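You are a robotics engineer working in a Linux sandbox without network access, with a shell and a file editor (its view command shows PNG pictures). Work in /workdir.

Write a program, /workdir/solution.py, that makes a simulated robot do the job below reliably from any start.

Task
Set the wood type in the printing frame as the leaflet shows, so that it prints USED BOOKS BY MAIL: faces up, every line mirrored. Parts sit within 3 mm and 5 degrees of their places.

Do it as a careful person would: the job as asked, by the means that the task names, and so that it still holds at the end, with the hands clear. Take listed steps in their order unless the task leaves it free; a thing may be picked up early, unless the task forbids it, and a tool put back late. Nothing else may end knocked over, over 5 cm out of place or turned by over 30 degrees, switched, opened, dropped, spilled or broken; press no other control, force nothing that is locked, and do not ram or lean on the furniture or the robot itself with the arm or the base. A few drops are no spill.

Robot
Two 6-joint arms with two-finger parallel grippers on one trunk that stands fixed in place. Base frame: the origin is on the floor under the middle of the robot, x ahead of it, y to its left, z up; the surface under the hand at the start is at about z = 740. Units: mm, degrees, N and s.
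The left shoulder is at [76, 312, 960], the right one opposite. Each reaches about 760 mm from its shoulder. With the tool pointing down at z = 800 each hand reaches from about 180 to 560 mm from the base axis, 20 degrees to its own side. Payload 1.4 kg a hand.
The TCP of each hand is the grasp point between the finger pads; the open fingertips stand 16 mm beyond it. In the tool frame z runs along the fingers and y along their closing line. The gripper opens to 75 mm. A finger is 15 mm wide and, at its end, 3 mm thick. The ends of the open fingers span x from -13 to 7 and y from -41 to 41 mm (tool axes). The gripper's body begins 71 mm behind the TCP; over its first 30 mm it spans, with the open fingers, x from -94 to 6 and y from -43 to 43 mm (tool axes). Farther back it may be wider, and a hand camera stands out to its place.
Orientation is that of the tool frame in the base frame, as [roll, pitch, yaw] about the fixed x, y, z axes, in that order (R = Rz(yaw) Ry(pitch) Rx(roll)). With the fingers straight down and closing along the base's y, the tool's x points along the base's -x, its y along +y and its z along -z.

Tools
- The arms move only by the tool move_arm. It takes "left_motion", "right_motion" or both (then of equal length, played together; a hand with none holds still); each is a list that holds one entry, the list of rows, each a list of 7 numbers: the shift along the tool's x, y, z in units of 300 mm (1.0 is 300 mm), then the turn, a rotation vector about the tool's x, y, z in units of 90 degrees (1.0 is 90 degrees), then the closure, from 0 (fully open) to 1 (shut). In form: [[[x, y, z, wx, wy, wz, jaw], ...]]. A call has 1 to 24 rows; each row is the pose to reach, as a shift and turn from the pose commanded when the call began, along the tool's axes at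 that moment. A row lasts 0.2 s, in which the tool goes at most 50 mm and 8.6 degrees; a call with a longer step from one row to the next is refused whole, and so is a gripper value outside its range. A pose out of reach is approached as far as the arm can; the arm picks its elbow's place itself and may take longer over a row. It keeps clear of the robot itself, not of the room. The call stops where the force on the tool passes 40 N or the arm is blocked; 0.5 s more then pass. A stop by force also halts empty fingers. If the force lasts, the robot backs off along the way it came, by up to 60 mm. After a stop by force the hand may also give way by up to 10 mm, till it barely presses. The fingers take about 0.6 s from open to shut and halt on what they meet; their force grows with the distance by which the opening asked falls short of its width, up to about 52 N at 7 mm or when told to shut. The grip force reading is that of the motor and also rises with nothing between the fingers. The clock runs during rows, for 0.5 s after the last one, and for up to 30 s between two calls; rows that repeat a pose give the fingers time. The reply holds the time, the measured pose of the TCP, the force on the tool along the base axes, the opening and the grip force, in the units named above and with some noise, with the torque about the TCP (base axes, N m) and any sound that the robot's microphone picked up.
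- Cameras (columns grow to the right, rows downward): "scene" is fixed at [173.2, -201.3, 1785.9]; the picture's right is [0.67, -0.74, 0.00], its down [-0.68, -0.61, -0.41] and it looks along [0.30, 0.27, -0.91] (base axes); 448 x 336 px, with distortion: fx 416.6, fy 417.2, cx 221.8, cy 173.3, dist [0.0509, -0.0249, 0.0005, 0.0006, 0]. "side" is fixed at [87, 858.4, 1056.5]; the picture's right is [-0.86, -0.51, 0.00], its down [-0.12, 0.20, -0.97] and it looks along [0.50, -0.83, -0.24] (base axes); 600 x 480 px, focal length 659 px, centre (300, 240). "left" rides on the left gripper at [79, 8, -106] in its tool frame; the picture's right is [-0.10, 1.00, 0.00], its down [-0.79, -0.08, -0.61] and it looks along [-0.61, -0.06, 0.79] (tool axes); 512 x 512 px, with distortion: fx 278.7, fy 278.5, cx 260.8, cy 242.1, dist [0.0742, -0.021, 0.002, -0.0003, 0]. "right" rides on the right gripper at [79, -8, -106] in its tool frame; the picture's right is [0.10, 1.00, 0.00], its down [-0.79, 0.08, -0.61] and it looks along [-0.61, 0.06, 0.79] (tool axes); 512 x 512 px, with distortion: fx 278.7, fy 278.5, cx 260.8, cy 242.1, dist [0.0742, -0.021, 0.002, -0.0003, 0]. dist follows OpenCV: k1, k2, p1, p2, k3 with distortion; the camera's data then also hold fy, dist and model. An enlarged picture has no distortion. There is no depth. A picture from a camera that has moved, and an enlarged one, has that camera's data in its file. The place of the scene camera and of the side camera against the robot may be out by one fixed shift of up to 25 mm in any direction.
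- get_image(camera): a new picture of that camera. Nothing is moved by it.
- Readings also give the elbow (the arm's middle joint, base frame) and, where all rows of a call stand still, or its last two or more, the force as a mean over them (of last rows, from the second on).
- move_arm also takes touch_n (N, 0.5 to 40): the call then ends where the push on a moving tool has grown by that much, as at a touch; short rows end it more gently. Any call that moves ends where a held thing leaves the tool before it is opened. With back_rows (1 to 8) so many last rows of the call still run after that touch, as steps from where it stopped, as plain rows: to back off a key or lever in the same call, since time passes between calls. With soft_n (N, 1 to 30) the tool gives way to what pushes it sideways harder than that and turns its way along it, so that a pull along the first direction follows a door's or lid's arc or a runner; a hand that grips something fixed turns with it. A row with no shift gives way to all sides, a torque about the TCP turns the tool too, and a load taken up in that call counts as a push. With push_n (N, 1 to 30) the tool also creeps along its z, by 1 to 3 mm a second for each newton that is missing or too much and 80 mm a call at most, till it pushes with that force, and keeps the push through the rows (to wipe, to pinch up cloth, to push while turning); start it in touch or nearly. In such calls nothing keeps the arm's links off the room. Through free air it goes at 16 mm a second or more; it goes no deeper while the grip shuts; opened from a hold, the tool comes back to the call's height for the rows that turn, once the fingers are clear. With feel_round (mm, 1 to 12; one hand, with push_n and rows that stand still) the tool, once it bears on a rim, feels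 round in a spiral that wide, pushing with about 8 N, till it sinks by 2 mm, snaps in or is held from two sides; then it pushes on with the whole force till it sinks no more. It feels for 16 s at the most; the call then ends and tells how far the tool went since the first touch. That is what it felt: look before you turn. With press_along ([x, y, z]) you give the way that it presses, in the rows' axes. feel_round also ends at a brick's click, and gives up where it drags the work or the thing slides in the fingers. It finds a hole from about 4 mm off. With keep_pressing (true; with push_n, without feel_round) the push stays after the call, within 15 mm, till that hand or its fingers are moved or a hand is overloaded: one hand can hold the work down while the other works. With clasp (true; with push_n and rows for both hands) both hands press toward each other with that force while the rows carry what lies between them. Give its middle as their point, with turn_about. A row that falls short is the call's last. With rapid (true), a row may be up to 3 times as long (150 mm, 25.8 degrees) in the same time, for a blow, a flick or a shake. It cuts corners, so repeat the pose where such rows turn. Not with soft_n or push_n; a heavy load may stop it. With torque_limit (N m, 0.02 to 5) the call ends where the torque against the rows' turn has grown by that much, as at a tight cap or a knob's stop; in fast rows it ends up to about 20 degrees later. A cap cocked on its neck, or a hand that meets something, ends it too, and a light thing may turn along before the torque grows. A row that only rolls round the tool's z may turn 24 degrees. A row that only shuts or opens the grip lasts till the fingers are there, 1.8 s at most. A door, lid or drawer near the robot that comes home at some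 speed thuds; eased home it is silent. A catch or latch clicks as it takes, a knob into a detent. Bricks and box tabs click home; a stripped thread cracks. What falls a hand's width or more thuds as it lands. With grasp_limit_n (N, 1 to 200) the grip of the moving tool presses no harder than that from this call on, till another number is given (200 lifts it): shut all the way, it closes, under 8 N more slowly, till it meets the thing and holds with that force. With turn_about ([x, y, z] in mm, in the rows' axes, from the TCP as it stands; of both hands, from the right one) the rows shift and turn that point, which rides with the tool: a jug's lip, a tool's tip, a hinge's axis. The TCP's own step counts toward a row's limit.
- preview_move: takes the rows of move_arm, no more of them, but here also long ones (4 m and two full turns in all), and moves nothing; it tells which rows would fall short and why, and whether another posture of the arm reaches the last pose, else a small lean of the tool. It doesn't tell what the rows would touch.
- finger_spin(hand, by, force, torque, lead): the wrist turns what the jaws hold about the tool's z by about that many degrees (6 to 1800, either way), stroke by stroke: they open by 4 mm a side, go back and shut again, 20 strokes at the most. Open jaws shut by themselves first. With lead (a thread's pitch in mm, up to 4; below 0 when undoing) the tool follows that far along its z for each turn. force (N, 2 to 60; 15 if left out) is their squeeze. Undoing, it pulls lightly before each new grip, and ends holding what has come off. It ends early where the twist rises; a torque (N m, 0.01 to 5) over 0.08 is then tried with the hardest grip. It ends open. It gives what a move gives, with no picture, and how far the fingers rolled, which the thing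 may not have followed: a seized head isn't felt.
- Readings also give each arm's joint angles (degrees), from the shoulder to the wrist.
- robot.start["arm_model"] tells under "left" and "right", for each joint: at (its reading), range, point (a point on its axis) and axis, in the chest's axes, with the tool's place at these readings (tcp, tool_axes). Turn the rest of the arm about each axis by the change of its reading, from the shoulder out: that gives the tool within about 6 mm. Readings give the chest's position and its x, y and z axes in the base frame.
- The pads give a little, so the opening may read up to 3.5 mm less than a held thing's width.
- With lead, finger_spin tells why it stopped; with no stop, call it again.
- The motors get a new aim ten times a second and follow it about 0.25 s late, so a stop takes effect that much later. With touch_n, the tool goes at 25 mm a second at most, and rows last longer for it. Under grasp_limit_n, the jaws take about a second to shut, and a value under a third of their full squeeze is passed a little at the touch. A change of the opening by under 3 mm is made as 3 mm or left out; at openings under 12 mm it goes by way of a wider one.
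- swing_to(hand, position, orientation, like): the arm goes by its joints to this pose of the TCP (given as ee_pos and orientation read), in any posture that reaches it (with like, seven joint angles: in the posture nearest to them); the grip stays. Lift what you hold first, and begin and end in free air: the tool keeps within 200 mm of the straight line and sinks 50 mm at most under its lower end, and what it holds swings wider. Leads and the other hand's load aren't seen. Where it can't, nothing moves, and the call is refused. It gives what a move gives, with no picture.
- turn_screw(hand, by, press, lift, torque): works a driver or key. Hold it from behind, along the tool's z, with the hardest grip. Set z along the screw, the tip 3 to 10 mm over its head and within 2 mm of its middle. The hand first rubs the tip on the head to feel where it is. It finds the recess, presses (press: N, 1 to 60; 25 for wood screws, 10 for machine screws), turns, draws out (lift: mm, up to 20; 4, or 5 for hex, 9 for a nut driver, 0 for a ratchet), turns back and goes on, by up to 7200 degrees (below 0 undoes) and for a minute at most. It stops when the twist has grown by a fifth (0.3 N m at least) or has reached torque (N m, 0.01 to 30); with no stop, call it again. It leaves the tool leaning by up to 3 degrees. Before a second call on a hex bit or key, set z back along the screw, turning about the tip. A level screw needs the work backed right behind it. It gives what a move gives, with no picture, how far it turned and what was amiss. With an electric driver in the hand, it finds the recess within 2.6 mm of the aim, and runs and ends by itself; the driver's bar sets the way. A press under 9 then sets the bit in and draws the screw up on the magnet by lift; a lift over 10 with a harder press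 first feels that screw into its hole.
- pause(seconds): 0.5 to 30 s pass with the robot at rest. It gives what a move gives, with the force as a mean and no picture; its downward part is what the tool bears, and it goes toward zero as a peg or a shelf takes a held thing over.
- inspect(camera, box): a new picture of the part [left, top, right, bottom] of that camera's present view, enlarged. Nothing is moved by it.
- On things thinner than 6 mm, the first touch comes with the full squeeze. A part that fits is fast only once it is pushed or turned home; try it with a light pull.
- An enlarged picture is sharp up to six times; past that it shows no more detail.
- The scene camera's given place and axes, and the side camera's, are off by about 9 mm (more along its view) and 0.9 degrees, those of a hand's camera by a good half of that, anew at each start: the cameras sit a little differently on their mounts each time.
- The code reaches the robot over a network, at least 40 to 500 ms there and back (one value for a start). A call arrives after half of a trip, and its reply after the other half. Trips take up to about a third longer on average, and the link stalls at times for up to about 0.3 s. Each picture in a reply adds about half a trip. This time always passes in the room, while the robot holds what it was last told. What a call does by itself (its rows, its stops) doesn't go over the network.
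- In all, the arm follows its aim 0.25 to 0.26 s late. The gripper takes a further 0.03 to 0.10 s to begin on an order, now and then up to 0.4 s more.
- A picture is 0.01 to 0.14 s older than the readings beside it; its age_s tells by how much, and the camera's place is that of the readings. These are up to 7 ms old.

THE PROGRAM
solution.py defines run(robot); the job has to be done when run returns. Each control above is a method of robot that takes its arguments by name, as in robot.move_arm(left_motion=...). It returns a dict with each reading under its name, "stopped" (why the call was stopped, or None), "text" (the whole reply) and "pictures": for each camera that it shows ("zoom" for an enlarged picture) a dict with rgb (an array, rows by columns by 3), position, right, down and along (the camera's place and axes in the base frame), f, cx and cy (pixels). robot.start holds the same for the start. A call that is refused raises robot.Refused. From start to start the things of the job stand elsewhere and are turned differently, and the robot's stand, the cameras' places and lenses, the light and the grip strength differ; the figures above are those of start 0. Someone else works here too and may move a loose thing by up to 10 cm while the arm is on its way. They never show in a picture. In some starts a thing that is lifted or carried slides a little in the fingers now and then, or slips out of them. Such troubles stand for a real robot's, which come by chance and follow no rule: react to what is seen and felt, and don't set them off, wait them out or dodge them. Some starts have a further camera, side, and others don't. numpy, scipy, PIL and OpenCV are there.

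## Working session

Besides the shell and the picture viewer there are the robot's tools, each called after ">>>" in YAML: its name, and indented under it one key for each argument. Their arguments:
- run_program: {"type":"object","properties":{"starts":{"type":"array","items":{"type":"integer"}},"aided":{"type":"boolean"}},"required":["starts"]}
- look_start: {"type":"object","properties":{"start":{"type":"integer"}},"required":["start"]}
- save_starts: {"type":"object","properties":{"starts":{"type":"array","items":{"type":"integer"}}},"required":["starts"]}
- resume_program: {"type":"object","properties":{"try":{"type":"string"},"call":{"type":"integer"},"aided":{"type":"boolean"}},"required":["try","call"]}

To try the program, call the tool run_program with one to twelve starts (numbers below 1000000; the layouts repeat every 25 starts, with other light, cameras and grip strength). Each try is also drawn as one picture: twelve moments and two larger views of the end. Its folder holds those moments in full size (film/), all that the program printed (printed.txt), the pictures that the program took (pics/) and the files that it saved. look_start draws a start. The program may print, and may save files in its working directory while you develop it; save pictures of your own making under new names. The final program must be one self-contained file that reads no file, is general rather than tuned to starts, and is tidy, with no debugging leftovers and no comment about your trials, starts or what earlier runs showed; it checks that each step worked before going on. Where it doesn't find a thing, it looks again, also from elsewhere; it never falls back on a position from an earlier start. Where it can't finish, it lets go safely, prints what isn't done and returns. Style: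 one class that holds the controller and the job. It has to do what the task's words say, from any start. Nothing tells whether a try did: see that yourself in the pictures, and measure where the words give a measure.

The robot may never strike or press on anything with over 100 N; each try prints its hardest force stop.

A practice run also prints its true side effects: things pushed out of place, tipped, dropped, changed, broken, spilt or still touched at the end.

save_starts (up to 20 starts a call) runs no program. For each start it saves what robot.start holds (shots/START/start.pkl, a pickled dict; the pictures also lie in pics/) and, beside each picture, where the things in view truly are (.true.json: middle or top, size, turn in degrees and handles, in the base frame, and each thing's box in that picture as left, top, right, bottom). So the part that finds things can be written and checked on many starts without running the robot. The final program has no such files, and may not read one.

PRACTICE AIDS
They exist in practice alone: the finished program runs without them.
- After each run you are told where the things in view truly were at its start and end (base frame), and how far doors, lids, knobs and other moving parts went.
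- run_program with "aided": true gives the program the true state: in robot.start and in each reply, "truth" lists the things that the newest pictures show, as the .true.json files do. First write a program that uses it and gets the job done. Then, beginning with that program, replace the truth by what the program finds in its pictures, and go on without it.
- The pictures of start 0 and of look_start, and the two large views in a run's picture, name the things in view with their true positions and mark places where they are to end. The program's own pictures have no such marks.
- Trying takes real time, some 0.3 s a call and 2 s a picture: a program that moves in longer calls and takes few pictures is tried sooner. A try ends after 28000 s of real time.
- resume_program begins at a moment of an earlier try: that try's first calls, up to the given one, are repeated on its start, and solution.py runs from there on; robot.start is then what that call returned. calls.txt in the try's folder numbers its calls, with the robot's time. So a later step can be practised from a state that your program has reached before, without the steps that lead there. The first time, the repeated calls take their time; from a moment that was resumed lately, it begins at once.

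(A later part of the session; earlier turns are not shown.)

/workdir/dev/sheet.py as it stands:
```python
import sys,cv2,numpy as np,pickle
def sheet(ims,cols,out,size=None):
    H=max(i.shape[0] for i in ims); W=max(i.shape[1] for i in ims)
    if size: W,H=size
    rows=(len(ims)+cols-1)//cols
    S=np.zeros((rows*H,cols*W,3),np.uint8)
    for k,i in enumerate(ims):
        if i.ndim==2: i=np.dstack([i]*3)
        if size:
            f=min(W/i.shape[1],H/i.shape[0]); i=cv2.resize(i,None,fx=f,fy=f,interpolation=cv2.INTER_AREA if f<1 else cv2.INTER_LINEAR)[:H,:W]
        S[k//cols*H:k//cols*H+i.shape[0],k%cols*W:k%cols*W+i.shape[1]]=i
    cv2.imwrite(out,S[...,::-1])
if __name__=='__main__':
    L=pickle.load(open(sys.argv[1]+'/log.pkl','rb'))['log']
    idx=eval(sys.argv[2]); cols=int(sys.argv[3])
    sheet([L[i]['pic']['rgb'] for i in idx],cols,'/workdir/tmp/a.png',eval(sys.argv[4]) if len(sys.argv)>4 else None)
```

```bash
cd /workdir && cat src/c_job.py
```

```text
# ---------------------------------------------------------------- the controller and the job

WORKPLACE = np.array([328., 0.])    # where both hands reach every slot with their fingers down
TRANSIT = 46.0                      # height over the table at which things are carried
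HOVER = 31.0                        # height over a grip from which the hand looks at it
GRIP_N = 20
MISHAPS = 25
HOOK_TILT = 9.0


class Typesetter:
    """Looks with the cameras, moves the arms and sets the type. A failed step raises RuntimeError."""

    def __init__(self, robot):
        self.robot = robot
        start = robot.start
        chest = pose(Rotation.from_matrix(np.transpose(start["chest axes"])).as_matrix(), start["chest position"])
        self.lenses = {name: start["pictures"][name] for name in ("scene", "left", "right")}
        self.gains = {"scene": white_balance(self.lenses["scene"]["rgb"]), "left": np.ones(3), "right": np.ones(3)}
        self.arms = {name: NS(name=name, side=side, chain=make_chain(start["arm_model"][name], chest), flaws=np.zeros(12),
                              mount=np.zeros(6), lead=np.zeros(6), jaw=0., tips=[], block=None, hold=None, width=0.,
                              parked=False)
                     for name, side in (("left", 1), ("right", -1))}
        self.take_readings(start)
        for arm in self.arms.values():
            arm.command = arm.read
            arm.eye = inv(arm.read) @ camera_pose(self.lenses[arm.name])
        self.table = TABLE
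        self.scene_fix = np.eye(4)
        self.frame = NS(shape=frame_shape(), T=None)
        self.sightings, self.frame_places = [], []
        self.shapes, self.slots = {}, []
        for y, depth, letters, widths in LINES:
            row = []
            for k, (letter, width) in enumerate(zip(letters, widths)):
                shape = self.shapes.setdefault((letter, depth), block_shape(letter, width, depth))
                row.append(NS(shape=shape, x=sum(widths[:k]) + width / 2 - HALF_ROW, y=y, row=row, index=k, seat=None))
            self.slots += row
        self.loose = []
        self.spots = []

    # ------------------------------------------------------------ moving

    def take_readings(self, reply):
        for name, arm in self.arms.items():
            arm.read = pose(Rotation.from_euler("xyz", reply[name + "_orientation"], degrees=True).as_matrix(),
                            reply[name + "_ee_pos"])
            arm.q = np.radians(reply[name + "_joint angles"])[JOINTS]
            arm.opening, arm.force = reply[name + "_width"], np.array(reply[name + "_wrist_force"])

    def hand(self, arm):
        return true_pose(arm.chain, arm.flaws, arm.q, arm.read)

    def as_read(self, arm, T):
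        """The joint angles and the pose that the arm reads when its hand truly is at T."""
        T = shift(*-arm.flaws[9:]) @ T
        q = inverse(arm.chain, T)
        read = q - joint_error(arm.chain, arm.flaws, q)
        return read, forward(arm.chain, read)[0] @ inv(forward(arm.chain, q)[0]) @ T

    def strain(self, arm, *poses):
        """How near the poses bring the arm to the ends of its joints; infinite if one is out of reach."""
        worst = 0
        for T in poses:
            body = apply(T, HAND)
            if (body[:, 2] < np.where(body[:, 0] < BEAM_FRONT, BEAM_TOP, self.table + 36)).any():
                return np.inf
            q = inverse(arm.chain, shift(*-arm.flaws[9:]) @ T)
            if q[2] < arm.chain.limits[2, 0]:
                return np.inf
            q = q - joint_error(arm.chain, arm.flaws, q)
            room = np.degrees(np.minimum(q - arm.chain.limits[:, 0], arm.chain.limits[:, 1] - q)) - JOINT_MARGIN
            if room.min() < 0:
                return np.inf
            worst = max(worst, np.clip(1 - room / [10, 10, 25, 10, 10, 12], 0, 1).sum())
        return worst

    def reaches(self, arm, *poses):
        return self.strain(arm, *poses) < np.inf

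    def drive(self, arm, poses, step=35, free=True, **options):
        """Lead the hand through true poses. In free air, learn by how much the arm trails its command."""
        def with_lead(T):
            return pose(rotation(np.radians(arm.lead[3:])) @ T[:3, :3], T[:3, 3] + arm.lead[:3])

        commands = [arm.command]
        for T in poses:
            last = commands[-1]
            d = offset(last, with_lead(self.as_read(arm, T)[1]))
            count = int(max(norm(d[:3]) / step, norm(d[3:]) / min(8, step / 2))) + 1
            commands += [nudge(last, d * (k + 1) / count) for k in range(count)]
        commands = commands[1:] + commands[-1:] * (3 if step > 20 else 1)
        for first in range(0, len(commands), 22):
            batch = commands[first:first + 22]
            rows = [[*(offset(arm.command, T) / [300, 300, 300, 90, 90, 90]).tolist(), arm.jaw] for T in batch]
            reply = self.robot.move_arm(**{arm.name + "_motion": [rows]}, **options)
            self.take_readings(reply)
            arm.command, arm.parked = batch[-1], False
            if reply["stopped"]:
                arm.command = arm.read
                raise RuntimeError(f"the {arm.name} arm stopped: {reply['stopped']}")
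        if free:
            arm.lead = np.r_[arm.command[:3, 3] - arm.read[:3, 3], turn_of(arm.command @ inv(arm.read))]

    def move(self, arm, poses, tolerance, step=35):
        """Drive through free air, then correct till the hand is within tolerance (mm) of the last pose."""
        for _ in range(4):
            self.drive(arm, poses, step)
            miss = offset(poses[-1], self.hand(arm))
            if max(norm(miss[:3]), 2 * norm(miss[3:])) < tolerance:
                return
            if norm(arm.lead[:3]) > 35:
                break
            poses = poses[-1:]
        if norm(miss[:3]) > tolerance + 4:
            arm.lead = np.zeros(6)
            self.drive(arm, [self.hand(arm)])
            raise RuntimeError(f"the {arm.name} hand is held up")

    def lifted(self, arm, T):
        """T, raised where needed so that the hand and its load pass over the type and the robot's beam."""
        points = np.vstack([finger_points(75, sign) for sign in (-1, 1)])
        if arm.block:
            points = np.vstack([points, apply(arm.hold, arm.block.shape.corners)])
        body = apply(T, HAND)
        rises = [0, self.table + TRANSIT - apply(T, points)[:, 2].min(), *(BEAM_TOP - body[body[:, 0] < BEAM_FRONT, 2])]
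        return shift(0, 0, max(rises)) @ T

    def travel(self, arm, goal, tolerance=4):
        """Go up, across by the joints and down to goal, with the other arm out of the way."""
        for other in self.arms.values():
            if other is not arm:
                self.park(other)
        self.fly(arm, goal, tolerance)

    def fly(self, arm, goal, tolerance):
        ends = [self.lifted(arm, T) for T in (self.hand(arm), goal)]
        q0, q1 = (inverse(arm.chain, T) for T in ends)
        d = offset(*ends)
        count = int(max(norm(d[:3]) / 36, norm(d[3:]) / 7, np.degrees(abs(q1 - q0).max()) / 7)) + 1
        shares = (1 - np.cos(np.pi * np.arange(1, count) / count)) / 8 + .75 * np.arange(1, count) / count
        between = [self.lifted(arm, forward(arm.chain, q0 + share * (q1 - q0))[0]) for share in shares]
        self.move(arm, [ends[0], *between, ends[1], goal], tolerance, 45)

    def park(self, arm):
        if not arm.parked:
            self.fly(arm, pose(downward(0), [260, 400 * arm.side, self.table + 170]), 15)
            arm.parked = True

    def grip(self, arm, opening, force=200):
        arm.jaw = 1 - min(opening, 75) / 75
        self.take_readings(self.robot.move_arm(**{arm.name + "_motion": [[[0, 0, 0, 0, 0, 0, arm.jaw]]]}, grasp_limit_n=force))

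    # ------------------------------------------------------------ looking

    def camera(self, name, picture=None):
        """The true pose of a camera, now or when it took the picture."""
        if name == "scene":
            return self.scene_fix @ camera_pose(picture or self.lenses[name])
        arm = self.arms[name]
        read = camera_pose(picture) if picture else arm.read @ arm.eye
        return nudge(true_pose(arm.chain, arm.flaws, arm.q, read), arm.mount)

    def look(self, name, centre, radius):
        """An enlarged picture of the ball about centre, with the camera's own hand blanked out."""
        lens = self.lenses[name]
        size = np.array(np.shape(lens["rgb"])[1::-1])
        x, y, z = apply(inv(self.camera(name)), centre)
        ring = np.array([[x, y]]) + radius * norm([x, y, z]) / max(z, 1) * np.array([[-1, 0], [1, 0], [0, -1], [0, 1]])
        ring = np.clip(ring / max(z, 1), -1, 1)
        ring *= 1 + lens["dist"][0] * (ring ** 2).sum(1, keepdims=True)
        ring = ring * lens["f"] + [lens["cx"], lens["cy"]]
        extent = np.clip(np.ptp(ring, axis=0), size / 6, size)
        low = np.clip((ring.min(0) + ring.max(0) - extent) / 2, 0, size - extent)
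        picture = self.robot.inspect(camera=name, box=np.r_[low, low + extent].astype(int).tolist())["pictures"]["zoom"]
        view = make_view(picture, self.camera(name, picture), self.gains[name])
        view.read = camera_pose(picture)
        if name in self.arms:
            arm = self.arms[name]
            for sign in (-1, 1):
                blank_out(view, apply(self.hand(arm), finger_points(arm.opening, sign, 1.5)))
            blank_out(view, apply(self.hand(arm), list(product((10, -94), (-90, 90), (-66, -80)))))
        return view

    def viewpoints(self, arm, target, distances):
        """Poses from which the hand's camera sees target clear of the fingers, the most upright first."""
        heading = np.degrees(np.arctan2(*(target - arm.chain.points[0])[1::-1]))
        found = []
        for lean, sway, yaw, distance in product((0, 12, 24, 34), (0, -16, 16), (-20, 20, -60, 60, -100, 100), distances):
            R = about("z", heading) @ about("y", -lean) @ about("x", sway) @ downward(yaw)
            T = pose(R, target - R @ (distance * np.array([-.2, 0, .98]) + arm.eye[:3, 3]))
            if T[2, 3] > self.table + 100 and self.strain(arm, T) < .6:
                found.append(T)
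        return found

    def on_table(self, T):
        """T made level and put on the table."""
        return pose(about("z", yaw_of(T)), [T[0, 3], T[1, 3], self.table])

    def set_type(self, frame):
        return [NS(shape=slot.shape, T=frame @ slot.seat) for slot in self.slots if slot.seat is not None]

    def spot_frame(self, view, centre, half, yaws):
        """The frame as the picture shows it within half of centre, or None."""
        def settle(T, reaches):
            for reach in reaches:
                found = fit(view, self.frame.shape, T, [20, 20, 15, 3, 3, 8], reach, self.set_type(T))
                T = found.T
            return found

        for T in match_frame(view, centre, half, yaws)[:5]:
            found = settle(T, (10, 3))
            if found.score > .5:
                along = [settle(found.T @ shift(slip, 0, 0), (5, 2)) for slip in (-14, 14)]
                found = max([found, *along], key=lambda body: body.score)
            if found.score > .65:
                return found
        return None

    def find_frame(self):
        """Search the table for the frame, from above and then with the hands."""
        for arm in self.arms.values():
            self.park(arm)
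        middle = np.array([430, 0, self.table])
        for name in ("scene", *self.arms):
            if name in self.arms:
                self.travel(self.arms[name], self.viewpoints(self.arms[name], middle, (380, 320))[0])
            found = self.spot_frame(self.look(name, middle, 300), middle, 240, range(0, 360, 6))
            if found:
                closer = self.spot_frame(self.look(name, found.T[:3, 3], 150), found.T[:3, 3], 15, [yaw_of(found.T)])
                self.frame.T = self.on_table((closer or found).T)
                return
        raise RuntimeError("the printing frame is not to be seen")

    # ------------------------------------------------------------ calibrating

    def see_fingertips(self, arm):
        """Picture the fingertips over bare table: they tell where the camera sits on the hand."""
        for x, y in ((280, 350), (240, 420), (230, 300)):
            self.travel(arm, pose(downward(0), [x, y * arm.side, self.table + 130]), 10)
            arm.tips = []
            for opening in (24, 60):
                self.grip(arm, opening)
                view = self.look(arm.name, apply(self.hand(arm), [5, 0, 15]), 52)
                view.T = arm.eye
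                points = np.array([[5.5, sign * (arm.opening / 2 + 1.7), 15.5] for sign in (-1, 1)])
                pixels = fingertips(view, project(view, points))
                if pixels is not None:
                    arm.tips.append(NS(f=view.f, c=view.c, points=points, pixels=pixels))
            solved = least_squares(lambda mount: self.mount_misses(arm, mount), np.zeros(6))
            if len(arm.tips) == 2 and solved.cost < 25:
                arm.mount = solved.x
                self.gains[arm.name] = white_balance(view.rgb)
                return
        arm.tips = []
        raise RuntimeError(f"the {arm.name} fingertips are not to be seen")

    def mount_misses(self, arm, mount):
        T = nudge(arm.eye, mount)
        return np.concatenate([mount / [6, 6, 8, .6, .6, .6]] + [
            ((project(NS(T=T, f=tip.f, c=tip.c), tip.points) - tip.pixels) / tip.f * 700).ravel() for tip in arm.tips])

    def calibrate(self):
        """Fit the arms' flaws, the cameras' mounts and the frame's places to all sightings of the frame.

        Sightings that disagree with the rest are dropped.
        """
        arms = list(self.arms.values())

        def unpack(x):
            return ({arm.name: np.split(x[18 * k:18 * k + 18], [12]) for k, arm in enumerate(arms)},
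                    [pose(about("z", yaw), [px, py, x[36]]) for px, py, yaw in x[37:].reshape(-1, 3)])

        def misses(x):
            values, places = unpack(x)
            out = [[(x[36] - TABLE) / 1], (x - guess)[37:] / 50]
            for arm in arms:
                flaws, mount = values[arm.name]
                out += [flaws / [1, 1.5, 1.5, 3, 3, 3, 4, 4, 4, 15, 15, 10], self.mount_misses(arm, mount)]
            for seen in self.sightings:
                flaws, mount = values[seen.name]
                camera = nudge(true_pose(self.arms[seen.name].chain, flaws, seen.q, seen.read), mount)
                out.append(seen.weight @ offset(places[seen.place], camera @ seen.frame))
            return np.concatenate(out)

        guess = x = np.concatenate([np.r_[arm.flaws, arm.mount] for arm in arms] + [[self.table]]
                                   + [[T[0, 3], T[1, 3], yaw_of(T)] for T in self.frame_places])
        while self.sightings:
            solved = least_squares(misses, x, max_nfev=4)
            x, errors = solved.x, norm(solved.fun[-6 * len(self.sightings):].reshape(-1, 6), axis=1)
            if errors.max() < 5:
                break
            del self.sightings[errors.argmax()]
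        values, self.frame_places = unpack(x)
        for arm in arms:
            arm.flaws, arm.mount = values[arm.name]
        self.table, self.frame.T = x[36], self.frame_places[-1]

    def sight_frame(self, arm):
        view = self.look(arm.name, self.frame.T[:3, 3], 175)
        found = self.spot_frame(view, self.frame.T[:3, 3], 70, yaw_of(self.frame.T) + np.arange(-16, 17, 4))
        if found:
            spread = 4 * inv(found.info) + np.diag(np.square([1, 1, .7, .2, .2, .25]))
            self.sightings.append(NS(name=arm.name, q=arm.q, read=view.read, frame=inv(view.T) @ found.T,
                                     weight=np.linalg.cholesky(inv(spread)).T, place=len(self.frame_places) - 1))
        return found

    def study_frame(self, count):
        """Look at the frame from count postures of each arm, as unlike as can be, and calibrate."""
        place = len(self.frame_places)
        self.frame_places.append(self.frame.T)
        for arm in self.arms.values():
            options = self.viewpoints(arm, self.frame.T[:3, 3], (270, 330))
            joints = np.array([inverse(arm.chain, T) for T in options]) * [1, 1, 1, 1, 1.5, .4]
            chosen = [0]
            while len(chosen) < count:
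                chosen.append(int(norm(joints[:, None] - joints[chosen], axis=2).min(1).argmax()))
            for k in sorted(chosen, key=lambda k: joints[k, 5]):
                self.travel(arm, options[k], 20)
                self.sight_frame(arm)
        self.calibrate()
        agreed = [seen.name for seen in self.sightings if seen.place == place]
        if any(agreed.count(name) < count - 1 for name in self.arms):
            self.sightings = [seen for seen in self.sightings if seen.place != place]
            del self.frame_places[place]
            raise RuntimeError("the views of the frame do not agree")
        self.align_scene()

    def align_scene(self):
        """Tie the scene camera to the arms by the frame that both see."""
        for arm in self.arms.values():
            self.park(arm)
        found = self.spot_frame(self.look("scene", self.frame.T[:3, 3], 190), self.frame.T[:3, 3], 70, [yaw_of(self.frame.T)])
        if found:
            self.scene_fix = self.frame.T @ inv(pose(about("z", yaw_of(found.T)), found.T[:3, 3])) @ self.scene_fix

    # ------------------------------------------------------------ bringing the frame within reach

    def clash(self, T, opening, bodies):
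        """How many of a set of points on the fingers come within a millimetre of the bodies."""
        sections = ((16, -7, 3.5), (11, -12, 5), (5, -18, 7), (-5, -28, 10), (-20, -43, 15))
        points = apply(T, [(x, sign * (opening / 2 + y), z) for z, back, thick in sections
                           for x in np.linspace(back, 6, 6) for y in (0, thick) for sign in (-1, 1)])
        count = 0
        for body in bodies:
            if norm(body.T[:2, 3] - T[:2, 3]) < 180:
                inside = apply(inv(body.T), points)[:, None]
                top = body.shape.high + [1, 1, TYPE_H - BODY_H if body.shape.glyph else 0]
                count += ((inside > body.shape.low - 1) & (inside < top)).all(2).any(1).sum()
        return count

    def wall_grip(self, route):
        """The arm and the grip on a wall of the frame that best draw it along route."""
        F = self.frame.T
        way = F[:3, :3].T @ route[-1] / norm(route[-1])
        walls = [(x, y, yaw) for x in np.linspace(-66, 66, 7) for y in (-84, 84) for yaw in (0, 180)]
        walls += [(x, y, yaw) for x in (-90, 90) for y in (-58, -8, 0, 8, 58) for yaw in (-90, 90)]
        options = []
        for (x, y, yaw), tilt in product(walls, (0, -14, 14, -28, 28)):
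            cost = abs(x * way[1] - y * way[0]) + abs(tilt) + 80 * (x * way[0] + y * way[1] < 0)
            options.append((cost, F @ pinch_pose(downward(yaw, tilt), [x, y], FLOOR + 2)))
        for (_, T), arm in product(sorted(options, key=lambda option: option[0]), self.arms.values()):
            if (self.reaches(arm, *(shift(*step) @ T for step in [(0, 0, 0), (0, 0, 40), *route]))
                    and not self.clash(T, 32, self.obstacles())):
                return arm, T
        raise RuntimeError("no wall of the frame can be gripped")

    def draw_frame(self):
        """Draw the frame by a wall to the workplace: first straight out from between the trays."""
        way = np.r_[WORKPLACE - self.frame.T[:2, 3], 0]
        route = [np.array([min(0, way[0] + 90), 0, 0]), way]
        arm, T = self.wall_grip(route)
        self.grip(arm, 32)
        self.travel(arm, shift(0, 0, 40) @ T)
        found = self.spot_frame(self.look(arm.name, self.frame.T[:3, 3], 170), self.frame.T[:3, 3], 10, [yaw_of(self.frame.T)])
        if not found or norm(found.T[:3, 3] - self.frame.T[:3, 3]) > 12:
            return self.find_frame()
        T = shift(*(found.T - self.frame.T)[:2, 3], 0) @ T
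        self.move(arm, [shift(0, 0, 20) @ T], 2)
        self.drive(arm, [T], 10, free=False)
        self.grip(arm, 0)
        rest = arm.lead
        try:
            for step in route:
                for _ in range(40):
                    here = self.hand(arm)[:3, 3]
                    left = (T[:3, 3] + step - here)[:2]
                    if norm(left) < 6 or norm(arm.force[:2]) > 30 or not 8 < arm.opening < 20:
                        break
                    ahead = np.r_[left * min(1, 14 / norm(left)), np.clip((arm.force[2] + 4) * .7, -3, 6)]
                    self.drive(arm, [pose(T[:3, :3], here + ahead)], 10)
        finally:
            arm.lead = rest
            self.drive(arm, [self.hand(arm)], 12, free=False)
            self.grip(arm, 32)
        self.frame.T = self.on_table(self.hand(arm) @ inv(T) @ self.frame.T)
        self.drive(arm, [shift(0, 0, 40) @ self.hand(arm)], 15)
        self.refind_frame(arm)

    def refind_frame(self, arm):
        self.travel(arm, self.viewpoints(arm, self.frame.T[:3, 3], (300, 250))[0], 10)
        found = self.spot_frame(self.look(arm.name, self.frame.T[:3, 3], 260), self.frame.T[:3, 3], 130, range(0, 360, 6))
        if found:
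            self.frame.T = self.on_table(found.T)
        else:
            self.find_frame()

    def fetch_frame(self):
        for _ in range(5):
            if norm(self.frame.T[:2, 3] - WORKPLACE) < 25:
                return
            self.draw_frame()
        raise RuntimeError("the frame does not come within reach")
```

```bash
cd /workdir && cat src/d_blocks.py
```

```text
    # ------------------------------------------------------------ finding the blocks

    def obstacles(self, but=None):
        return [self.frame, *self.set_type(self.frame.T), *(block for block in self.loose if block is not but)]

    def missing(self):
        """The shapes of the blocks that are neither set nor known to lie anywhere."""
        wanted = [slot.shape for slot in self.slots if slot.seat is None]
        for block in self.loose:
            wanted = without(wanted, block.shape)
        return wanted

    def on_frame(self, point, margin):
        return (np.abs(apply(inv(self.frame.T), point)[:2]) < np.array([97, 91]) + margin).all()

    def unknown_wood(self, view, centre, half):
        for known in self.obstacles()[1:]:
            blank_out(view, apply(known.T, known.shape.corners + np.sign(known.shape.corners - [0, 0, 1]) * [2, 2, 3]))
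        return sorted((point for point in wood_patches(view, centre, half) if point[0] > BEAM_FRONT
                       and min(norm((point - arm.chain.points[0])[:2]) for arm in self.arms.values()) < 720),
                      key=lambda point: point[0] + abs(point[1]) / 3)

    def identify(self, view, point, tipped):
        """Add the block at point to the loose ones, if it is one of those missing and shows clearly."""
        shapes = {shape.name: shape for shape in self.missing()}.values()
        options = [(shape, about("z", yaw) @ R) for shape in shapes for R in (TIPPED if tipped else [np.eye(3)])
                   for yaw in range(0, 360, 9)]
        for level in (FLOOR, RIM, FLOOR + TYPE_H) if self.on_frame(point, 10) else (2,):
            found = options and recognise(view, point + [0, 0, level], 20, options, self.obstacles())
            if found and in_full_view(view, found) and all(norm(middle(found) - middle(b)) > 12 for b in self.obstacles()[1:]):
                self.loose.append(found)
                return

    def scan(self, name, centre, half, tipped):
        """Look closely at each patch of wood that a camera shows within half of centre."""
        patches = self.unknown_wood(self.look(name, centre, half), centre, half)
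        while patches and self.missing():
            group = [point for point in patches if norm(point - patches[0]) < 118]
            aim = (np.min(group, 0) + np.max(group, 0)) / 2
            view = self.look(name, aim + [0, 0, BODY_H], 95)
            tried = []
            for _ in range(14):
                fresh = [point for point in self.unknown_wood(view, aim, 95) if norm(point - aim) < 80
                         and all(norm(point - other) > 8 for other in tried)]
                if fresh:
                    tried.append(fresh[0])
                    self.identify(view, fresh[0], tipped)
            patches = [point for point in patches[1:] if norm(point - aim) > 65]

    def survey(self):
        """Find all loose blocks: from above first, then with the hands' cameras, upright ones before tipped ones."""
        before, self.loose = self.loose, []
        for arm in self.arms.values():
            self.park(arm)
        centre = np.array([430, 0, self.table])
        self.find_spots(self.look("scene", centre, 420))
        for tipped in (False, True):
            if self.missing():
                self.scan("scene", centre, 600, tipped)
        for arm in self.arms.values():
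            for x, y in ((330, 60), (560, 80), (590, 290), (560, 450), (330, 300)):
                centre = np.array([x, y * arm.side, self.table])
                for T in self.viewpoints(arm, centre, (330, 270))[:1] if self.missing() else ():
                    self.travel(arm, T, 20)
                    for tipped in (False, True):
                        if self.missing():
                            self.scan(arm.name, centre, 190, tipped)
        for block in self.loose:
            if block.shape.letter in SYMMETRIC and tilt_of(block.T) < 45:
                earlier = [b for b in before if b.shape is block.shape and norm(middle(b) - middle(block)) < 130]
                if block.T[:3, 1] @ (earlier[0].T[:3, 1] if earlier else [1, 0, 0]) < 0:
                    block.T = block.T @ pose(about("z", 180))

    def find_spots(self, view):
        """List places to put a block down, with how uneven the table looks there."""
        self.spots = []
        for x, y in product(range(230, 520, 47), range(-282, 283, 47)):
            image, valid = rectify(view, np.array([x, y, self.table]), 38, 3)
            colours = chroma(cv2.blur(image, (3, 3))).reshape(-1, 2)
            self.spots.append(NS(place=np.array([x, y, self.table]), doubt=12 * colours.std(0).sum() + 3 * (not valid.all())))

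    def sight(self, arm, block):
        """Measure anew where a loose block lies. False if it lies the other way round than was thought."""
        foot = np.r_[middle(block)[:2], apply(block.T, block.shape.corners)[:, 2].min()]
        view = self.look(arm.name, middle(block), 60)
        ends = (0,) if block.shape.letter in SYMMETRIC else (0, 180)
        fits = [recognise(view, foot, 18, [(block.shape, about("z", turn) @ block.T[:3, :3] @ about("z", end))
                                           for turn in (-8, 0, 8)], self.obstacles(block)) for end in ends]
        if not any(fits):
            raise RuntimeError(f"the {block.shape.name} block is no longer where it lay")
        k = np.argmax([found.score + .04 * (end == 0) if found else 0 for found, end in zip(fits, ends)])
        block.T = fits[k].T
        if tilt_of(block.T) < 4:
            block.T = pose(about("z", yaw_of(block.T)), block.T[:3, 3])
        return k == 0

    # ------------------------------------------------------------ planning

    def grips(self, block):
        """The ways in which a hand can take a block where it lies, the best first."""
        size = np.array([block.shape.width, block.shape.depth, BODY_H])
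        others, ways = self.obstacles(block), []
        for axis, sign, tilt in product((0, 1), (1, -1), (0, 10, -10, 20, -20, 28, -28, 36)):
            y = sign * block.T[:3, axis]
            if abs(y[2]) > .5:
                continue
            x = np.cross(y, [0, 0, 1]) / norm(y[:2])
            base = pose(np.c_[x, y, np.cross(x, y)], middle(block))
            top = np.abs(base[:3, 2] @ block.T[:3, :3]) @ size / 2
            for bite, slack in product((9, 6.5) if axis and tilt_of(block.T) < 45 else (11, 6.5), (8, 5, 3)):
                T = base @ pinch_pose(downward(0, tilt), [0, 0], top - bite)
                if not self.clash(T, size[axis] + 2 * slack, others):
                    for arm in self.arms.values():
                        cost = abs(tilt) / 15 + (8 - slack) / 3 + (bite < 9) + 2 * self.strain(arm, T, shift(0, 0, HOVER) @ T)
                        ways.append(NS(arm=arm, hold=inv(T) @ block.T, width=size[axis], slack=slack, cost=cost,
                                       direct=axis == 1 and abs(tilt) <= 10 and tilt_of(block.T) < 20))
                    break
        return sorted((way for way in ways if way.cost < np.inf), key=lambda way: way.cost)

    def hooked(self, slot, side, x, inside, z, tilt):
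        """A block's pose in the frame: tilted toward one long wall of its row, its low edge inside of it and at z."""
        edge = slot.y + side * ((slot.shape.depth + PLAY) / 2 - inside)
        return shift(x, edge, z) @ pose(about("x", -side * tilt)) @ shift(0, -side * slot.shape.depth / 2, 0)

    def slot_strain(self, arm, hold, slot, side):
        seats = (self.hooked(slot, side, slot.x, 0, z, tilt) for z, tilt in ((FLOOR, 0), (RIM, HOOK_TILT), (TRANSIT, HOOK_TILT)))
        return self.strain(arm, *(self.frame.T @ T @ inv(hold) for T in seats))

    def slot_cost(self, arm, hold, slot):
        return 3 * min(self.slot_strain(arm, hold, slot, side) for side in (-1, 1))

    def slot_grips(self, slot):
        """The upright grips with which a hand can set a block into slot."""
        holds = [inv(pinch_pose(downward(yaw), [0, 0], BODY_H - 9)) for yaw in (0, 180)]
        ways = [NS(arm=arm, hold=hold, cost=self.slot_cost(arm, hold, slot)) for arm, hold in product(self.arms.values(), holds)]
        return [way for way in ways if way.cost < np.inf]

    def resting_poses(self, block, hold):
        """Poses of a held block on the free spots of the table, as upright as the hand's tilt allows."""
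        lean = np.degrees(np.arctan2(hold[0, 2], -hold[2, 2]))
        tilt = np.clip(lean, -28, 40)
        points = np.vstack([apply(hold, block.shape.corners), finger_points(0, 1)])
        others = [middle(b) for b in self.loose if b is not block]
        for spot in self.spots:
            if not self.on_frame(spot.place, 52) and all(norm(spot.place - other) > 75 for other in others):
                for yaw in range(0, 360, 30):
                    R = downward(yaw, tilt)
                    place = spot.place - np.r_[(R @ hold[:3, 3])[:2], (points @ R.T)[:, 2].min()]
                    yield NS(T=pose(R, place) @ hold, cost=spot.doubt + abs(lean - tilt) / 3)

    def best_rest(self, block, way, slot):
        """Where to put a block down that is held this way, so that it can best be taken up for slot."""
        onward = self.slot_grips(slot) if slot else []
        best = NS(T=None, cost=np.inf)
        rests = list(self.resting_poses(block, way.hold))
        for rest in rests:
            rest.cost += (norm(rest.T[:2, 3] - block.T[:2, 3]) + norm(rest.T[:2, 3] - self.frame.T[:2, 3])) / 400
        for rest in sorted(rests, key=lambda rest: rest.cost):
            if rest.cost > best.cost:
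                break
            hand = rest.T @ inv(way.hold)
            rest.cost += 2 * self.strain(way.arm, hand, shift(0, 0, HOVER) @ hand)
            if rest.cost < best.cost and onward and tilt_of(rest.T) < 30:
                hands = [self.on_table(rest.T) @ inv(then.hold) for then in onward]
                rest.cost += min(12, *(then.cost + 2 * self.strain(then.arm, T, shift(0, 0, HOVER) @ T) + .3 * (then.arm is not way.arm)
                                       for then, T in zip(onward, hands)))
            best = min(best, rest, key=lambda option: option.cost)
        return best

    def plan(self, block, slot):
        """The grip for a block's next move, and where it is put down if it cannot go straight into slot."""
        ways = self.grips(block)
        best = NS(cost=np.inf, way=None, rest=None)
        for way in ways if slot else ():
            cost = way.cost + self.slot_cost(way.arm, way.hold, slot) if way.direct else np.inf
            if cost < best.cost:
                best = NS(cost=cost, way=way, rest=None)
        for way in ways:
            if way.cost + 3 < best.cost:
                rest = self.best_rest(block, way, slot)
                if way.cost + 3 + rest.cost < best.cost:
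                    best = NS(cost=way.cost + 3 + rest.cost, way=way, rest=rest.T)
        return best

    # ------------------------------------------------------------ handling the blocks

    def lower(self, arm, goal):
        """Sink to goal, unless something is in the way."""
        self.drive(arm, [goal], 12, free=False)
        if self.hand(arm)[2, 3] - goal[2, 3] > 5:
            raise RuntimeError(f"something is under the {arm.name} hand")

    def rise(self, arm):
        self.drive(arm, [self.lifted(arm, shift(0, 0, 3) @ self.hand(arm))], 14)

    def holding(self, arm):
        return arm.block is not None and abs(arm.opening + 1 - arm.width) < 3.5

    def release(self, arm, slack):
        self.grip(arm, arm.width + 2 * slack)
        arm.block = None
        self.rise(arm)

    def measure_hold(self, arm, view, others):
        """Measure how the block sits between the fingers; it may have slid or swung."""
        if not self.holding(arm):
            raise RuntimeError(f"the {arm.block.shape.name} block has slipped from the fingers")
        across = np.abs(arm.hold[1, :3]) > .7
        sigma = np.r_[np.where(across, 1.5, 4), np.where(across, 6, 1.5)]
        hand, best = self.hand(arm), None
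        for slide, swing in product((0, 4, -4), (0, 12, -12)):
            guess = hand @ shift(0, 0, 12 + slide) @ pose(about("y", swing)) @ shift(0, 0, -12) @ arm.hold
            found = fit(view, arm.block.shape, guess, sigma, 3.5, others, held=True)
            if best is None or found.score > best.score + .05:
                best = found
            if best.score > .75:
                break
        if best.score < .5:
            raise RuntimeError(f"the {arm.block.shape.name} block is not seen between the fingers")
        arm.hold, arm.block.T = inv(hand) @ best.T, best.T

    def pick(self, block, way):
        """Take a block up. False if the close look calls for another plan."""
        arm = way.arm
        self.grip(arm, way.width + 2 * way.slack)
        self.travel(arm, shift(0, 0, HOVER) @ block.T @ inv(way.hold), 3)
        for _ in range(5):
            if not self.sight(arm, block):
                return False
            goal = block.T @ inv(way.hold)
            miss = offset(shift(0, 0, HOVER) @ goal, self.hand(arm))
            if norm(miss[:2]) < 1 + way.slack / 5 and abs(miss[2]) < 6 and norm(miss[3:]) < 2.5:
                break
            self.move(arm, [shift(0, 0, HOVER) @ goal], 1.2)
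        self.lower(arm, goal)
        self.move(arm, [goal], 1.5, 12)
        self.grip(arm, 0, GRIP_N)
        arm.block, arm.width, arm.hold = block, way.width, way.hold
        self.loose = without(self.loose, block)
        if not self.holding(arm):
            raise RuntimeError(f"the fingers missed the {block.shape.name} block")
        self.rise(arm)
        return True

    def put_down(self, arm, target):
        """Put the held block on the table at target."""
        block, planned = arm.block, arm.hold
        self.travel(arm, shift(0, 0, HOVER) @ target @ inv(planned), 3)
        self.measure_hold(arm, self.look(arm.name, apply(self.hand(arm), [0, 0, 15]), 50), [])
        goal = target @ inv(arm.hold)
        if tilt_of(target) > 4 or not self.reaches(arm, goal):
            goal = target @ inv(planned)
        lowest = apply(goal, np.vstack([apply(arm.hold, block.shape.corners), finger_points(arm.width, 1)]))[:, 2].min()
        goal = shift(0, 0, self.table - lowest - .5) @ goal
        self.lower(arm, goal)
        block.T = self.hand(arm) @ arm.hold
        self.release(arm, 8)
        if tilt_of(block.T) < 15:
            block.T = self.on_table(block.T)
            self.loose.append(block)
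        else:
            self.survey()

    # ------------------------------------------------------------ setting the type

    def see_row(self, arm, slot):
        """A close picture of a slot, and the frame as it shows there."""
        view = self.look(arm.name, apply(self.frame.T, [slot.x, slot.y, RIM]), 90)
        held = [NS(shape=arm.block.shape, T=self.hand(arm) @ arm.hold)] if arm.block else []
        T = self.frame.T
        for reach in (5, 2):
            found = fit(view, self.frame.shape, T, [4, 4, 3, .5, .5, 1], reach, self.set_type(T) + held)
            T = found.T
        if found.score < .5 or norm(T[:3, 3] - self.frame.T[:3, 3]) > 9:
            raise RuntimeError("the frame is no longer where it stood")
        return view, T

    def see_held(self, arm, slot):
        """The frame's pose, and the held block's pose in it."""
        view, frame = self.see_row(arm, slot)
        self.measure_hold(arm, view, [NS(shape=self.frame.shape, T=frame), *self.set_type(frame)])
        return frame, inv(frame) @ arm.block.T

    def align(self, arm, slot, seat, tolerance):
        """Look and correct till the held block is at seat in the frame. Gives the frame's pose."""
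        for _ in range(6):
            frame, block = self.see_held(arm, slot)
            if (np.abs(offset(seat, block)) < tolerance).all():
                return frame
            goal = frame @ seat @ inv(arm.hold)
            if not self.reaches(arm, goal):
                break
            self.move(arm, [goal], .9, 10)
        raise RuntimeError(f"the {slot.shape.name} block cannot be brought over its slot")

    def room(self, slot):
        """From where to where along the row there is room for a slot's block."""
        before = [s.seat[0, 3] + s.shape.width / 2 for s in slot.row[:slot.index] if s.seat is not None]
        after = [s.seat[0, 3] - s.shape.width / 2 for s in slot.row[slot.index:] if s.seat is not None]
        return max([-HALF_ROW, *before]), min([HALF_ROW, *after])

    def insert(self, arm, slot):
        """Hook the block's low edge behind a long wall, swing it level, sink it and slide it up to its neighbour."""
        start, end = self.room(slot)
        clear, pushed = start + 3.5 + slot.shape.width / 2, slot.x - 4.5
        x = pushed if end - clear - slot.shape.width / 2 < 3 else clear
        if x == pushed and slot.index == 0:
            x = clear = (start + end) / 2
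        sides = sorted((-1, 1), key=lambda side: self.slot_strain(arm, arm.hold, slot, side))
        sides = [side for side in sides if self.slot_strain(arm, arm.hold, slot, side) < np.inf]
        for side in (sides * 4)[:4]:
            high, low = (self.hooked(slot, side, clear, 3, z, HOOK_TILT) for z in (FLOOR + TYPE_H + 6, RIM + 3))
            self.travel(arm, self.frame.T @ high @ inv(arm.hold), 2)
            frame = self.align(arm, slot, high, [2.5, 4, 4, 3, 3, 3])
            self.move(arm, [frame @ low @ inv(arm.hold)], .9, 10)
            frame = self.align(arm, slot, low, [1.5, 1.2, 1.2, 1.5, 1.2, .7])
            bite = apply(inv(arm.hold), finger_points(arm.width, 1))[:, 2].min()
            depth = max(FLOOR + .5, RIM + 1 - bite)
            if depth > RIM - 6:
                raise RuntimeError(f"the {slot.shape.name} block sits too deep between the fingers")
            steps = [(3, RIM + 3, HOOK_TILT), (3, RIM - 2.5, HOOK_TILT), (-4, RIM - 2.5, HOOK_TILT), (-4, RIM - 4, 0), (-3, depth, 0)]
            path = [frame @ self.hooked(slot, side, x, *step) @ inv(arm.hold) for step in steps for _ in range(2)]
            self.drive(arm, path, 5, free=False)
            frame, block = self.see_held(arm, slot)
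            if apply(block, slot.shape.corners[::2])[:, 2].max() < RIM - 3:
                self.drive(arm, [frame @ shift(pushed, slot.y, depth) @ inv(arm.hold)] * 2, 4, free=False)
                self.release(arm, 4.5)
                if not self.check_seat(*self.see_row(arm, slot), slot):
                    raise RuntimeError(f"the {slot.shape.name} block does not sit in its slot")
                return
            self.rise(arm)
        raise RuntimeError(f"the {slot.shape.name} block does not go into its slot")

    def check_seat(self, view, frame, slot):
        """Whether the picture shows the slot's block flat on the floor of its slot."""
        slot.seat = None
        others = [NS(shape=self.frame.shape, T=frame), *self.set_type(frame)]
        found = max((fit(view, slot.shape, frame @ shift(slot.x + gap, slot.y, FLOOR), [3, 1, 2, 2, 2, 2], 2.5, others)
                     for gap in (.5, 4)), key=lambda body: body.score)
        miss = offset(frame @ shift(slot.x + 2.5, slot.y, FLOOR), found.T)
        if found.score > .6 and (np.abs(miss) < [4.5, 1.5, 2.2, 3.5, 3.5, 3]).all():
            slot.seat = shift(slot.x + max(0, 2.5 + miss[0]), slot.y, FLOOR)
        return slot.seat is not None

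    def proofread(self):
        """Look at the frame from above, and from elsewhere if in doubt, and note which slots are filled."""
        expected = [slot for slot in self.slots if slot.seat is not None]
        unsure = list(self.slots)
        for arm in self.arms.values():
            self.travel(arm, self.viewpoints(arm, self.frame.T[:3, 3], (300, 260))[0], 10)
            view = self.look(arm.name, self.frame.T[:3, 3], 135)
            found = self.spot_frame(view, self.frame.T[:3, 3], 20, [yaw_of(self.frame.T)])
            if found:
                self.frame.T = self.on_table(found.T)
                unsure = [slot for slot in unsure if not self.check_seat(view, found.T, slot)]
                if all(slot.seat is not None for slot in expected):
                    return
        if not found:
            raise RuntimeError("the frame is no longer where it stood")

    # ------------------------------------------------------------ the job

    def advance(self, slot):
        """Make the next move toward filling slot: clear the way, regrip its block or set it."""
        if self.room(slot)[1] - slot.x < slot.shape.width / 2 + 1:
            crowding = next(s for s in slot.row[slot.index:] if s.seat is not None)
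            self.loose.append(NS(shape=crowding.shape, T=self.frame.T @ crowding.seat))
            crowding.seat = None
        strays = [block for block in self.loose if self.on_frame(middle(block), 25)]
        blocks = sorted(strays, key=lambda block: -block.T[2, 3])[:1] or [b for b in self.loose if b.shape is slot.shape]
        if not blocks:
            raise RuntimeError(f"the {slot.shape.name} block is not to be seen")
        moves = [(block, self.plan(block, slot if block.shape is slot.shape and len(strays) < 2 else None)) for block in blocks]
        block, move = min(moves, key=lambda option: option[1].cost)
        for neighbour in without(self.loose, block):
            if move.way is None and norm(middle(neighbour) - middle(block)) < 70:
                move = self.plan(neighbour, None)
                block = neighbour if move.way else block
        if move.way is None:
            raise RuntimeError(f"the {block.shape.name} block cannot be gripped")
        if self.pick(block, move.way):
            if move.rest is None:
                self.insert(move.way.arm, slot)
            else:
                self.put_down(move.way.arm, move.rest)

    def free_hands(self):
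        """Lift the hands off the work and put down what they hold."""
        for arm in self.arms.values():
            if self.holding(arm):
                self.rise(arm)
                arm.block.T = self.hand(arm) @ arm.hold
                rest = self.best_rest(arm.block, arm, None)
                for spot in self.spots:
                    spot.doubt += 2 * (norm(spot.place[:2] - rest.T[:2, 3]) < 60)
                self.put_down(arm, rest.T)
            elif not arm.parked:
                arm.block = None
                self.grip(arm, max(arm.opening + 6, 24))
                self.rise(arm)

    def take_stock(self):
        """Get ready, at the start or after a mishap: free the hands, then see how everything stands."""
        self.free_hands()
        for arm in self.arms.values():
            if len(arm.tips) < 2:
                self.see_fingertips(arm)
        self.find_frame()
        if not self.frame_places:
            self.study_frame(6)
        if len(self.frame_places) < 2:
            self.fetch_frame()
            self.study_frame(4)
        else:
            self.proofread()
            if not all(self.slot_grips(slot) for slot in self.slots if slot.seat is None):
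                self.fetch_frame()
        self.survey()

    def work(self):
        for mishaps in range(MISHAPS):
            try:
                self.take_stock()
                for _ in range(90):
                    if all(slot.seat is not None for slot in self.slots):
                        self.proofread()
                    empty = [slot for slot in self.slots if slot.seat is None]
                    if not empty:
                        for arm in self.arms.values():
                            self.park(arm)
                        print("The type is set.")
                        return
                    self.advance(empty[0])
            except (RuntimeError, self.robot.Refused) as mishap:
                print(f"Taking stock again: {mishap}.")


def run(robot):
    Typesetter(robot).work()
```

```bash
cd /workdir && cat dev/harness.py dev/build.sh dev/lib.py dev/show.py; ls runs; ls runs/015_start1 | head -30; wc runs/015_start1/log.txt
```

```text
# ======================= development harness =======================
import pickle, time, os, traceback, functools
np.set_printoptions(precision=1, suppress=True, linewidth=220)
class Proxy:
    def __init__(s, r, n=0):
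        s.r = r; s.n = n; s.start = r.start; s.Refused = r.Refused; s.last = r.start; s.clock = 0; s.truth = None
    def __getattr__(s, k):
        f = getattr(s.r, k)
        def call(**a):
            out = f(**a); s.n += 1
            if out.get('truth'): s.truth = out['truth']
            if 'left_ee_pos' in out: s.last = out; s.clock = out.get('clock', 0)
            if out.get('stopped'): log('   STOP', out['stopped'])
            return out
        return call
P = None; DEPTH = [0]; VIEWS = []; T0 = time.time(); LOG = []
def log(*a):
    LOG.append(f'[{P.n} {P.clock:.0f}s] ' + ' ' * DEPTH[0] + ' '.join(str(x) for x in a))
    with open('log.txt', 'a') as f: f.write(LOG[-1] + '\n')
def short(x):
    if isinstance(x, np.ndarray) and x.shape == (4, 4): return f'<{x[:3,3]} y{yaw_of(x):.1f} t{tilt_of(x):.1f}>' if x[2,2] > -.5 else f'<{x[:3,3]} ty{yaw_of(x@pose(downward(0))):.1f} t{180-tilt_of(x):.1f}>'
    if isinstance(x, NS):
        if hasattr(x, 'chain'): return x.name
        if hasattr(x, 'rgb'): return 'view'
        if hasattr(x, 'letter'): return x.name
        if hasattr(x, 'row'): return f'slot({x.shape.name},{x.x:.0f},{x.y:.0f})'
        return '{' + ' '.join(f'{k}={short(v)}' for k, v in vars(x).items() if k not in ('info', 'rank') and not (k == 'shape' and not hasattr(v, 'letter'))) + '}'
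    if isinstance(x, (list, tuple)): return '[' + ','.join(short(y) for y in x[:4]) + (',..]' if len(x) > 4 else ']')
    if isinstance(x, (float, np.floating)): return f'{x:.2f}'
    return str(x)
def checkpoint(self, name):
    pickle.dump({k: v for k, v in vars(self).items() if k != 'robot'}, open(f'ck_{P.n}.pkl', 'wb')); log('CK', name)
def wrap(name, ck=False, after=None):
    if not hasattr(Typesetter, name): return
    f = getattr(Typesetter, name)
    @functools.wraps(f)
    def g(self, *a, **k):
        if ck: checkpoint(self, name)
        at = len(LOG); log(name, *map(short, a)) if not after else None; DEPTH[0] += 1
        try:
            out = f(self, *a, **k)
        except Exception as e:
            log('!!', name, repr(e)); raise
        finally:
            DEPTH[0] -= 1
        if after: after(self, out, *a, **k)
        elif out is not None: log(' ->', short(out))
        return out
    setattr(Typesetter, name, g)
def after_drive(self, out, arm, poses, *a, **k):
    H = self.hand(arm)
    log('drive', arm.name, len(poses), short(poses[-1]), 'miss', H[:3, 3] - poses[-1][:3, 3], turn_of(H @ inv(poses[-1])), 'lead', arm.lead, 'F', P.last[arm.name + '_wrist_force'], 'w', arm.opening)
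def after_look(self, view, name, *a):
    view.n = P.n; view.fits = []; VIEWS.append(view); flush(); log('look', name, *map(short, a), 'f', round(view.f))
def flush(all=False):
    while len(VIEWS) > (0 if all else 3):
        v = VIEWS.pop(0)
        os.makedirs('v', exist_ok=True)
        d = dict(vars(v)); d['rgb'] = cv2.imencode('.jpg', np.clip(v.rgb, 0, 255).astype(np.uint8), [1, 95])[1]; d['free'] = cv2.imencode('.png', v.free.astype(np.uint8))[1]
        pickle.dump(d, open(f'v/{v.n}.pkl', 'wb'))
_fit = fit
def fit(view, shape, T, *a, **k):
    out = _fit(view, shape, T, *a, **k)
    if hasattr(view, 'fits'): view.fits.append((getattr(shape, 'letter', None), getattr(shape, 'depth', None), T, out.T, out.score))
    return out
def after_cal(self, out):
    log('calibrate', 'table', round(self.table, 1), [short(T) for T in self.frame_places], len(self.sightings))
    for a in self.arms.values(): log('   ', a.name, a.flaws, a.mount)
wrap('drive', after=after_drive); wrap('look', after=after_look); wrap('calibrate', after=after_cal)
wrap('grip', after=lambda self, out, arm, *a: log('grip', arm.name, a, arm.opening, P.last[arm.name + '_gripper_force']))
for n_ in ('fetch_frame', 'study_frame', 'advance', 'survey', 'proofread', 'insert', 'take_stock'): wrap(n_, ck=True)
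for n_ in 'see_fingertips find_frame spot_frame align_scene wall_grip draw_frame refind_frame plan pick put_down sight scan release free_hands align'.split(): wrap(n_)
def after_hold(self, out, arm, view, others): log('hold', offset(pose(np.round(arm.hold[:3, :3])), arm.hold), 'score', round(max(f[4] for f in view.fits if f[0] is not None), 2), len(view.fits))
wrap('measure_hold', after=after_hold)
wrap('see_row', after=lambda self, out, *a: log('row', offset(self.frame.T, out[1]), round(out[0].fits[-1][4], 2)))
wrap('see_held', after=lambda self, out, arm, slot: log('held', offset(shift(slot.x, slot.y, FLOOR), out[1])))
def after_seat(self, out, view, frame, slot):
    f = max(view.fits[-2:], key=lambda f: f[4]); log('seat', short(slot), out, offset(frame @ shift(slot.x, slot.y, FLOOR), f[3]), round(f[4], 2))
wrap('check_seat', after=after_seat)
_ident = Typesetter.identify
def identify(self, view, point, tipped):
    n = len(self.loose); k = len(view.fits); _ident(self, view, point, tipped)
    log('identify', point, short(self.loose[-1]) if len(self.loose) > n else None, [(f[0], f[1], round(yaw_of(f[3])), round(float(f[4]), 2)) for f in view.fits[k:]])
Typesetter.identify = identify
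def run(robot):
    global P
    P = Proxy(robot, RESUME[1] if RESUME else 0)
    if RESUME:
        job = Typesetter.__new__(Typesetter); vars(job).update(pickle.load(open(f'{RESUME[0]}/ck_{RESUME[1]}.pkl', 'rb'))); job.robot = P
    else:
        job = Typesetter(P)
    try:
        dev_main(job)
    except Exception:
        print(traceback.format_exc()[-900:]); log(traceback.format_exc())
    checkpoint(job, 'end'); flush(True)
    print('set', sum(s.seat is not None for s in job.slots), 'real', round(time.time() - T0), 's; calls', P.n, '; mishaps', sum('!!' in l for l in LOG))
#!/bin/bash
# build.sh [final | dev "python body" [run call]]
cd /workdir
cat src/a_geom.py src/b_vision.py src/c_job.py src/d_blocks.py > solution.py
if [ "$1" = dev ]; then
  cat dev/harness.py >> solution.py
  if [ -n "$3" ]; then echo "RESUME=('/workdir/runs/$3',$4)" >> solution.py; else echo "RESUME=None" >> solution.py; fi
  echo "def dev_main(job):" >> solution.py
  echo "${2:-job.work()}" | sed 's/^/    /' >> solution.py
fi
python3 -c "import ast;ast.parse(open('solution.py').read())"
import sys,time,pickle,glob; sys.path.insert(0,'/workdir/dev')
for f in ('a_geom','b_vision'): exec(open(f'/workdir/src/{f}.py').read())
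from sheet import sheet
np.set_printoptions(precision=2,suppress=True,linewidth=200)
def overlay(view, bodies, S=1.5, others=(), held=False):
    im=cv2.resize(np.clip(view.rgb*(.6+.4*view.free[...,None]),0,255).astype(np.uint8),None,fx=S,fy=S,interpolation=cv2.INTER_CUBIC)
    for b in bodies:
        if b is None: continue
        e=visible_edges(view,b,[o for o in [*others,*bodies] if o is not b and o is not None],True)
        for u in project(view,apply(b.T,e.points)):
            cv2.circle(im,tuple(np.round(((u+.5)*S-.5)*16).astype(int).tolist()),14,(0,255,0),-1,shift=4)
    return im
def readT(r,h): return pose(Rotation.from_euler('xyz', r[h + '_orientation'], degrees=True).as_matrix(), r[h + '_ee_pos'])
SH={}
for y,d,ls,ws in LINES:
    for l,w in zip(ls,ws): SH[l,d]=block_shape(l,w,d)
def loadview(run,n):
    d=pickle.load(open(f'/workdir/runs/{run}/v/{n}.pkl','rb'))
    d['rgb']=cv2.imdecode(d['rgb'],1).astype(np.float32); d['free']=cv2.imdecode(d['free'],0).astype(np.float32)
    return NS(**d)
def loadck(run,n=None):
    if n is None: n=max(int(f.split('_')[-1][:-4]) for f in glob.glob(f'/workdir/runs/{run}/ck_*.pkl'))
    return NS(**pickle.load(open(f'/workdir/runs/{run}/ck_{n}.pkl','rb')))
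FR=frame_shape()
def shape_of(l,d): return FR if l is None else SH[l,d]
exec(open('/workdir/dev/lib.py').read())
from PIL import Image
run=sys.argv[1]; ims=[]
for n in sys.argv[2:]:
    k=1
    if ':' in n: n,k=n.split(':'); k=int(k)
    v=loadview(run,n)
    bodies=[NS(shape=shape_of(l,d),T=T1) for l,d,T0,T1,s in (v.fits[-k:] if k else [])]
    print(n,[(l,round(s,2)) for l,d,T0,T1,s in v.fits])
    im=overlay(v,bodies,640/max(v.rgb.shape[:2])); c=np.zeros((640,640,3),np.uint8); c[:im.shape[0],:im.shape[1]]=im[:640,:640]
    cv2.putText(c,str(n),(5,25),0,.9,(255,0,255),2); ims.append(c)
while len(ims)%3 and len(ims)>3: ims.append(ims[0]*0)
Image.fromarray(np.vstack([np.hstack(ims[i:i+3]) for i in range(0,len(ims),3)])).save('/workdir/tmp/show.png')
002_start0
003_start1
004_start0
005_start0
006_start0
007_start0
008_start0
009_start0
010_start1
011_start1
012_start1
013_start1
014_start1
015_start1
calls.txt
ck_0.pkl
ck_111.pkl
ck_122.pkl
ck_19.pkl
ck_51.pkl
ck_90.pkl
film
film.png
log.txt
pics
printed.txt
solution.py
v
  218  3998 22035 runs/015_start1/log.txt
```

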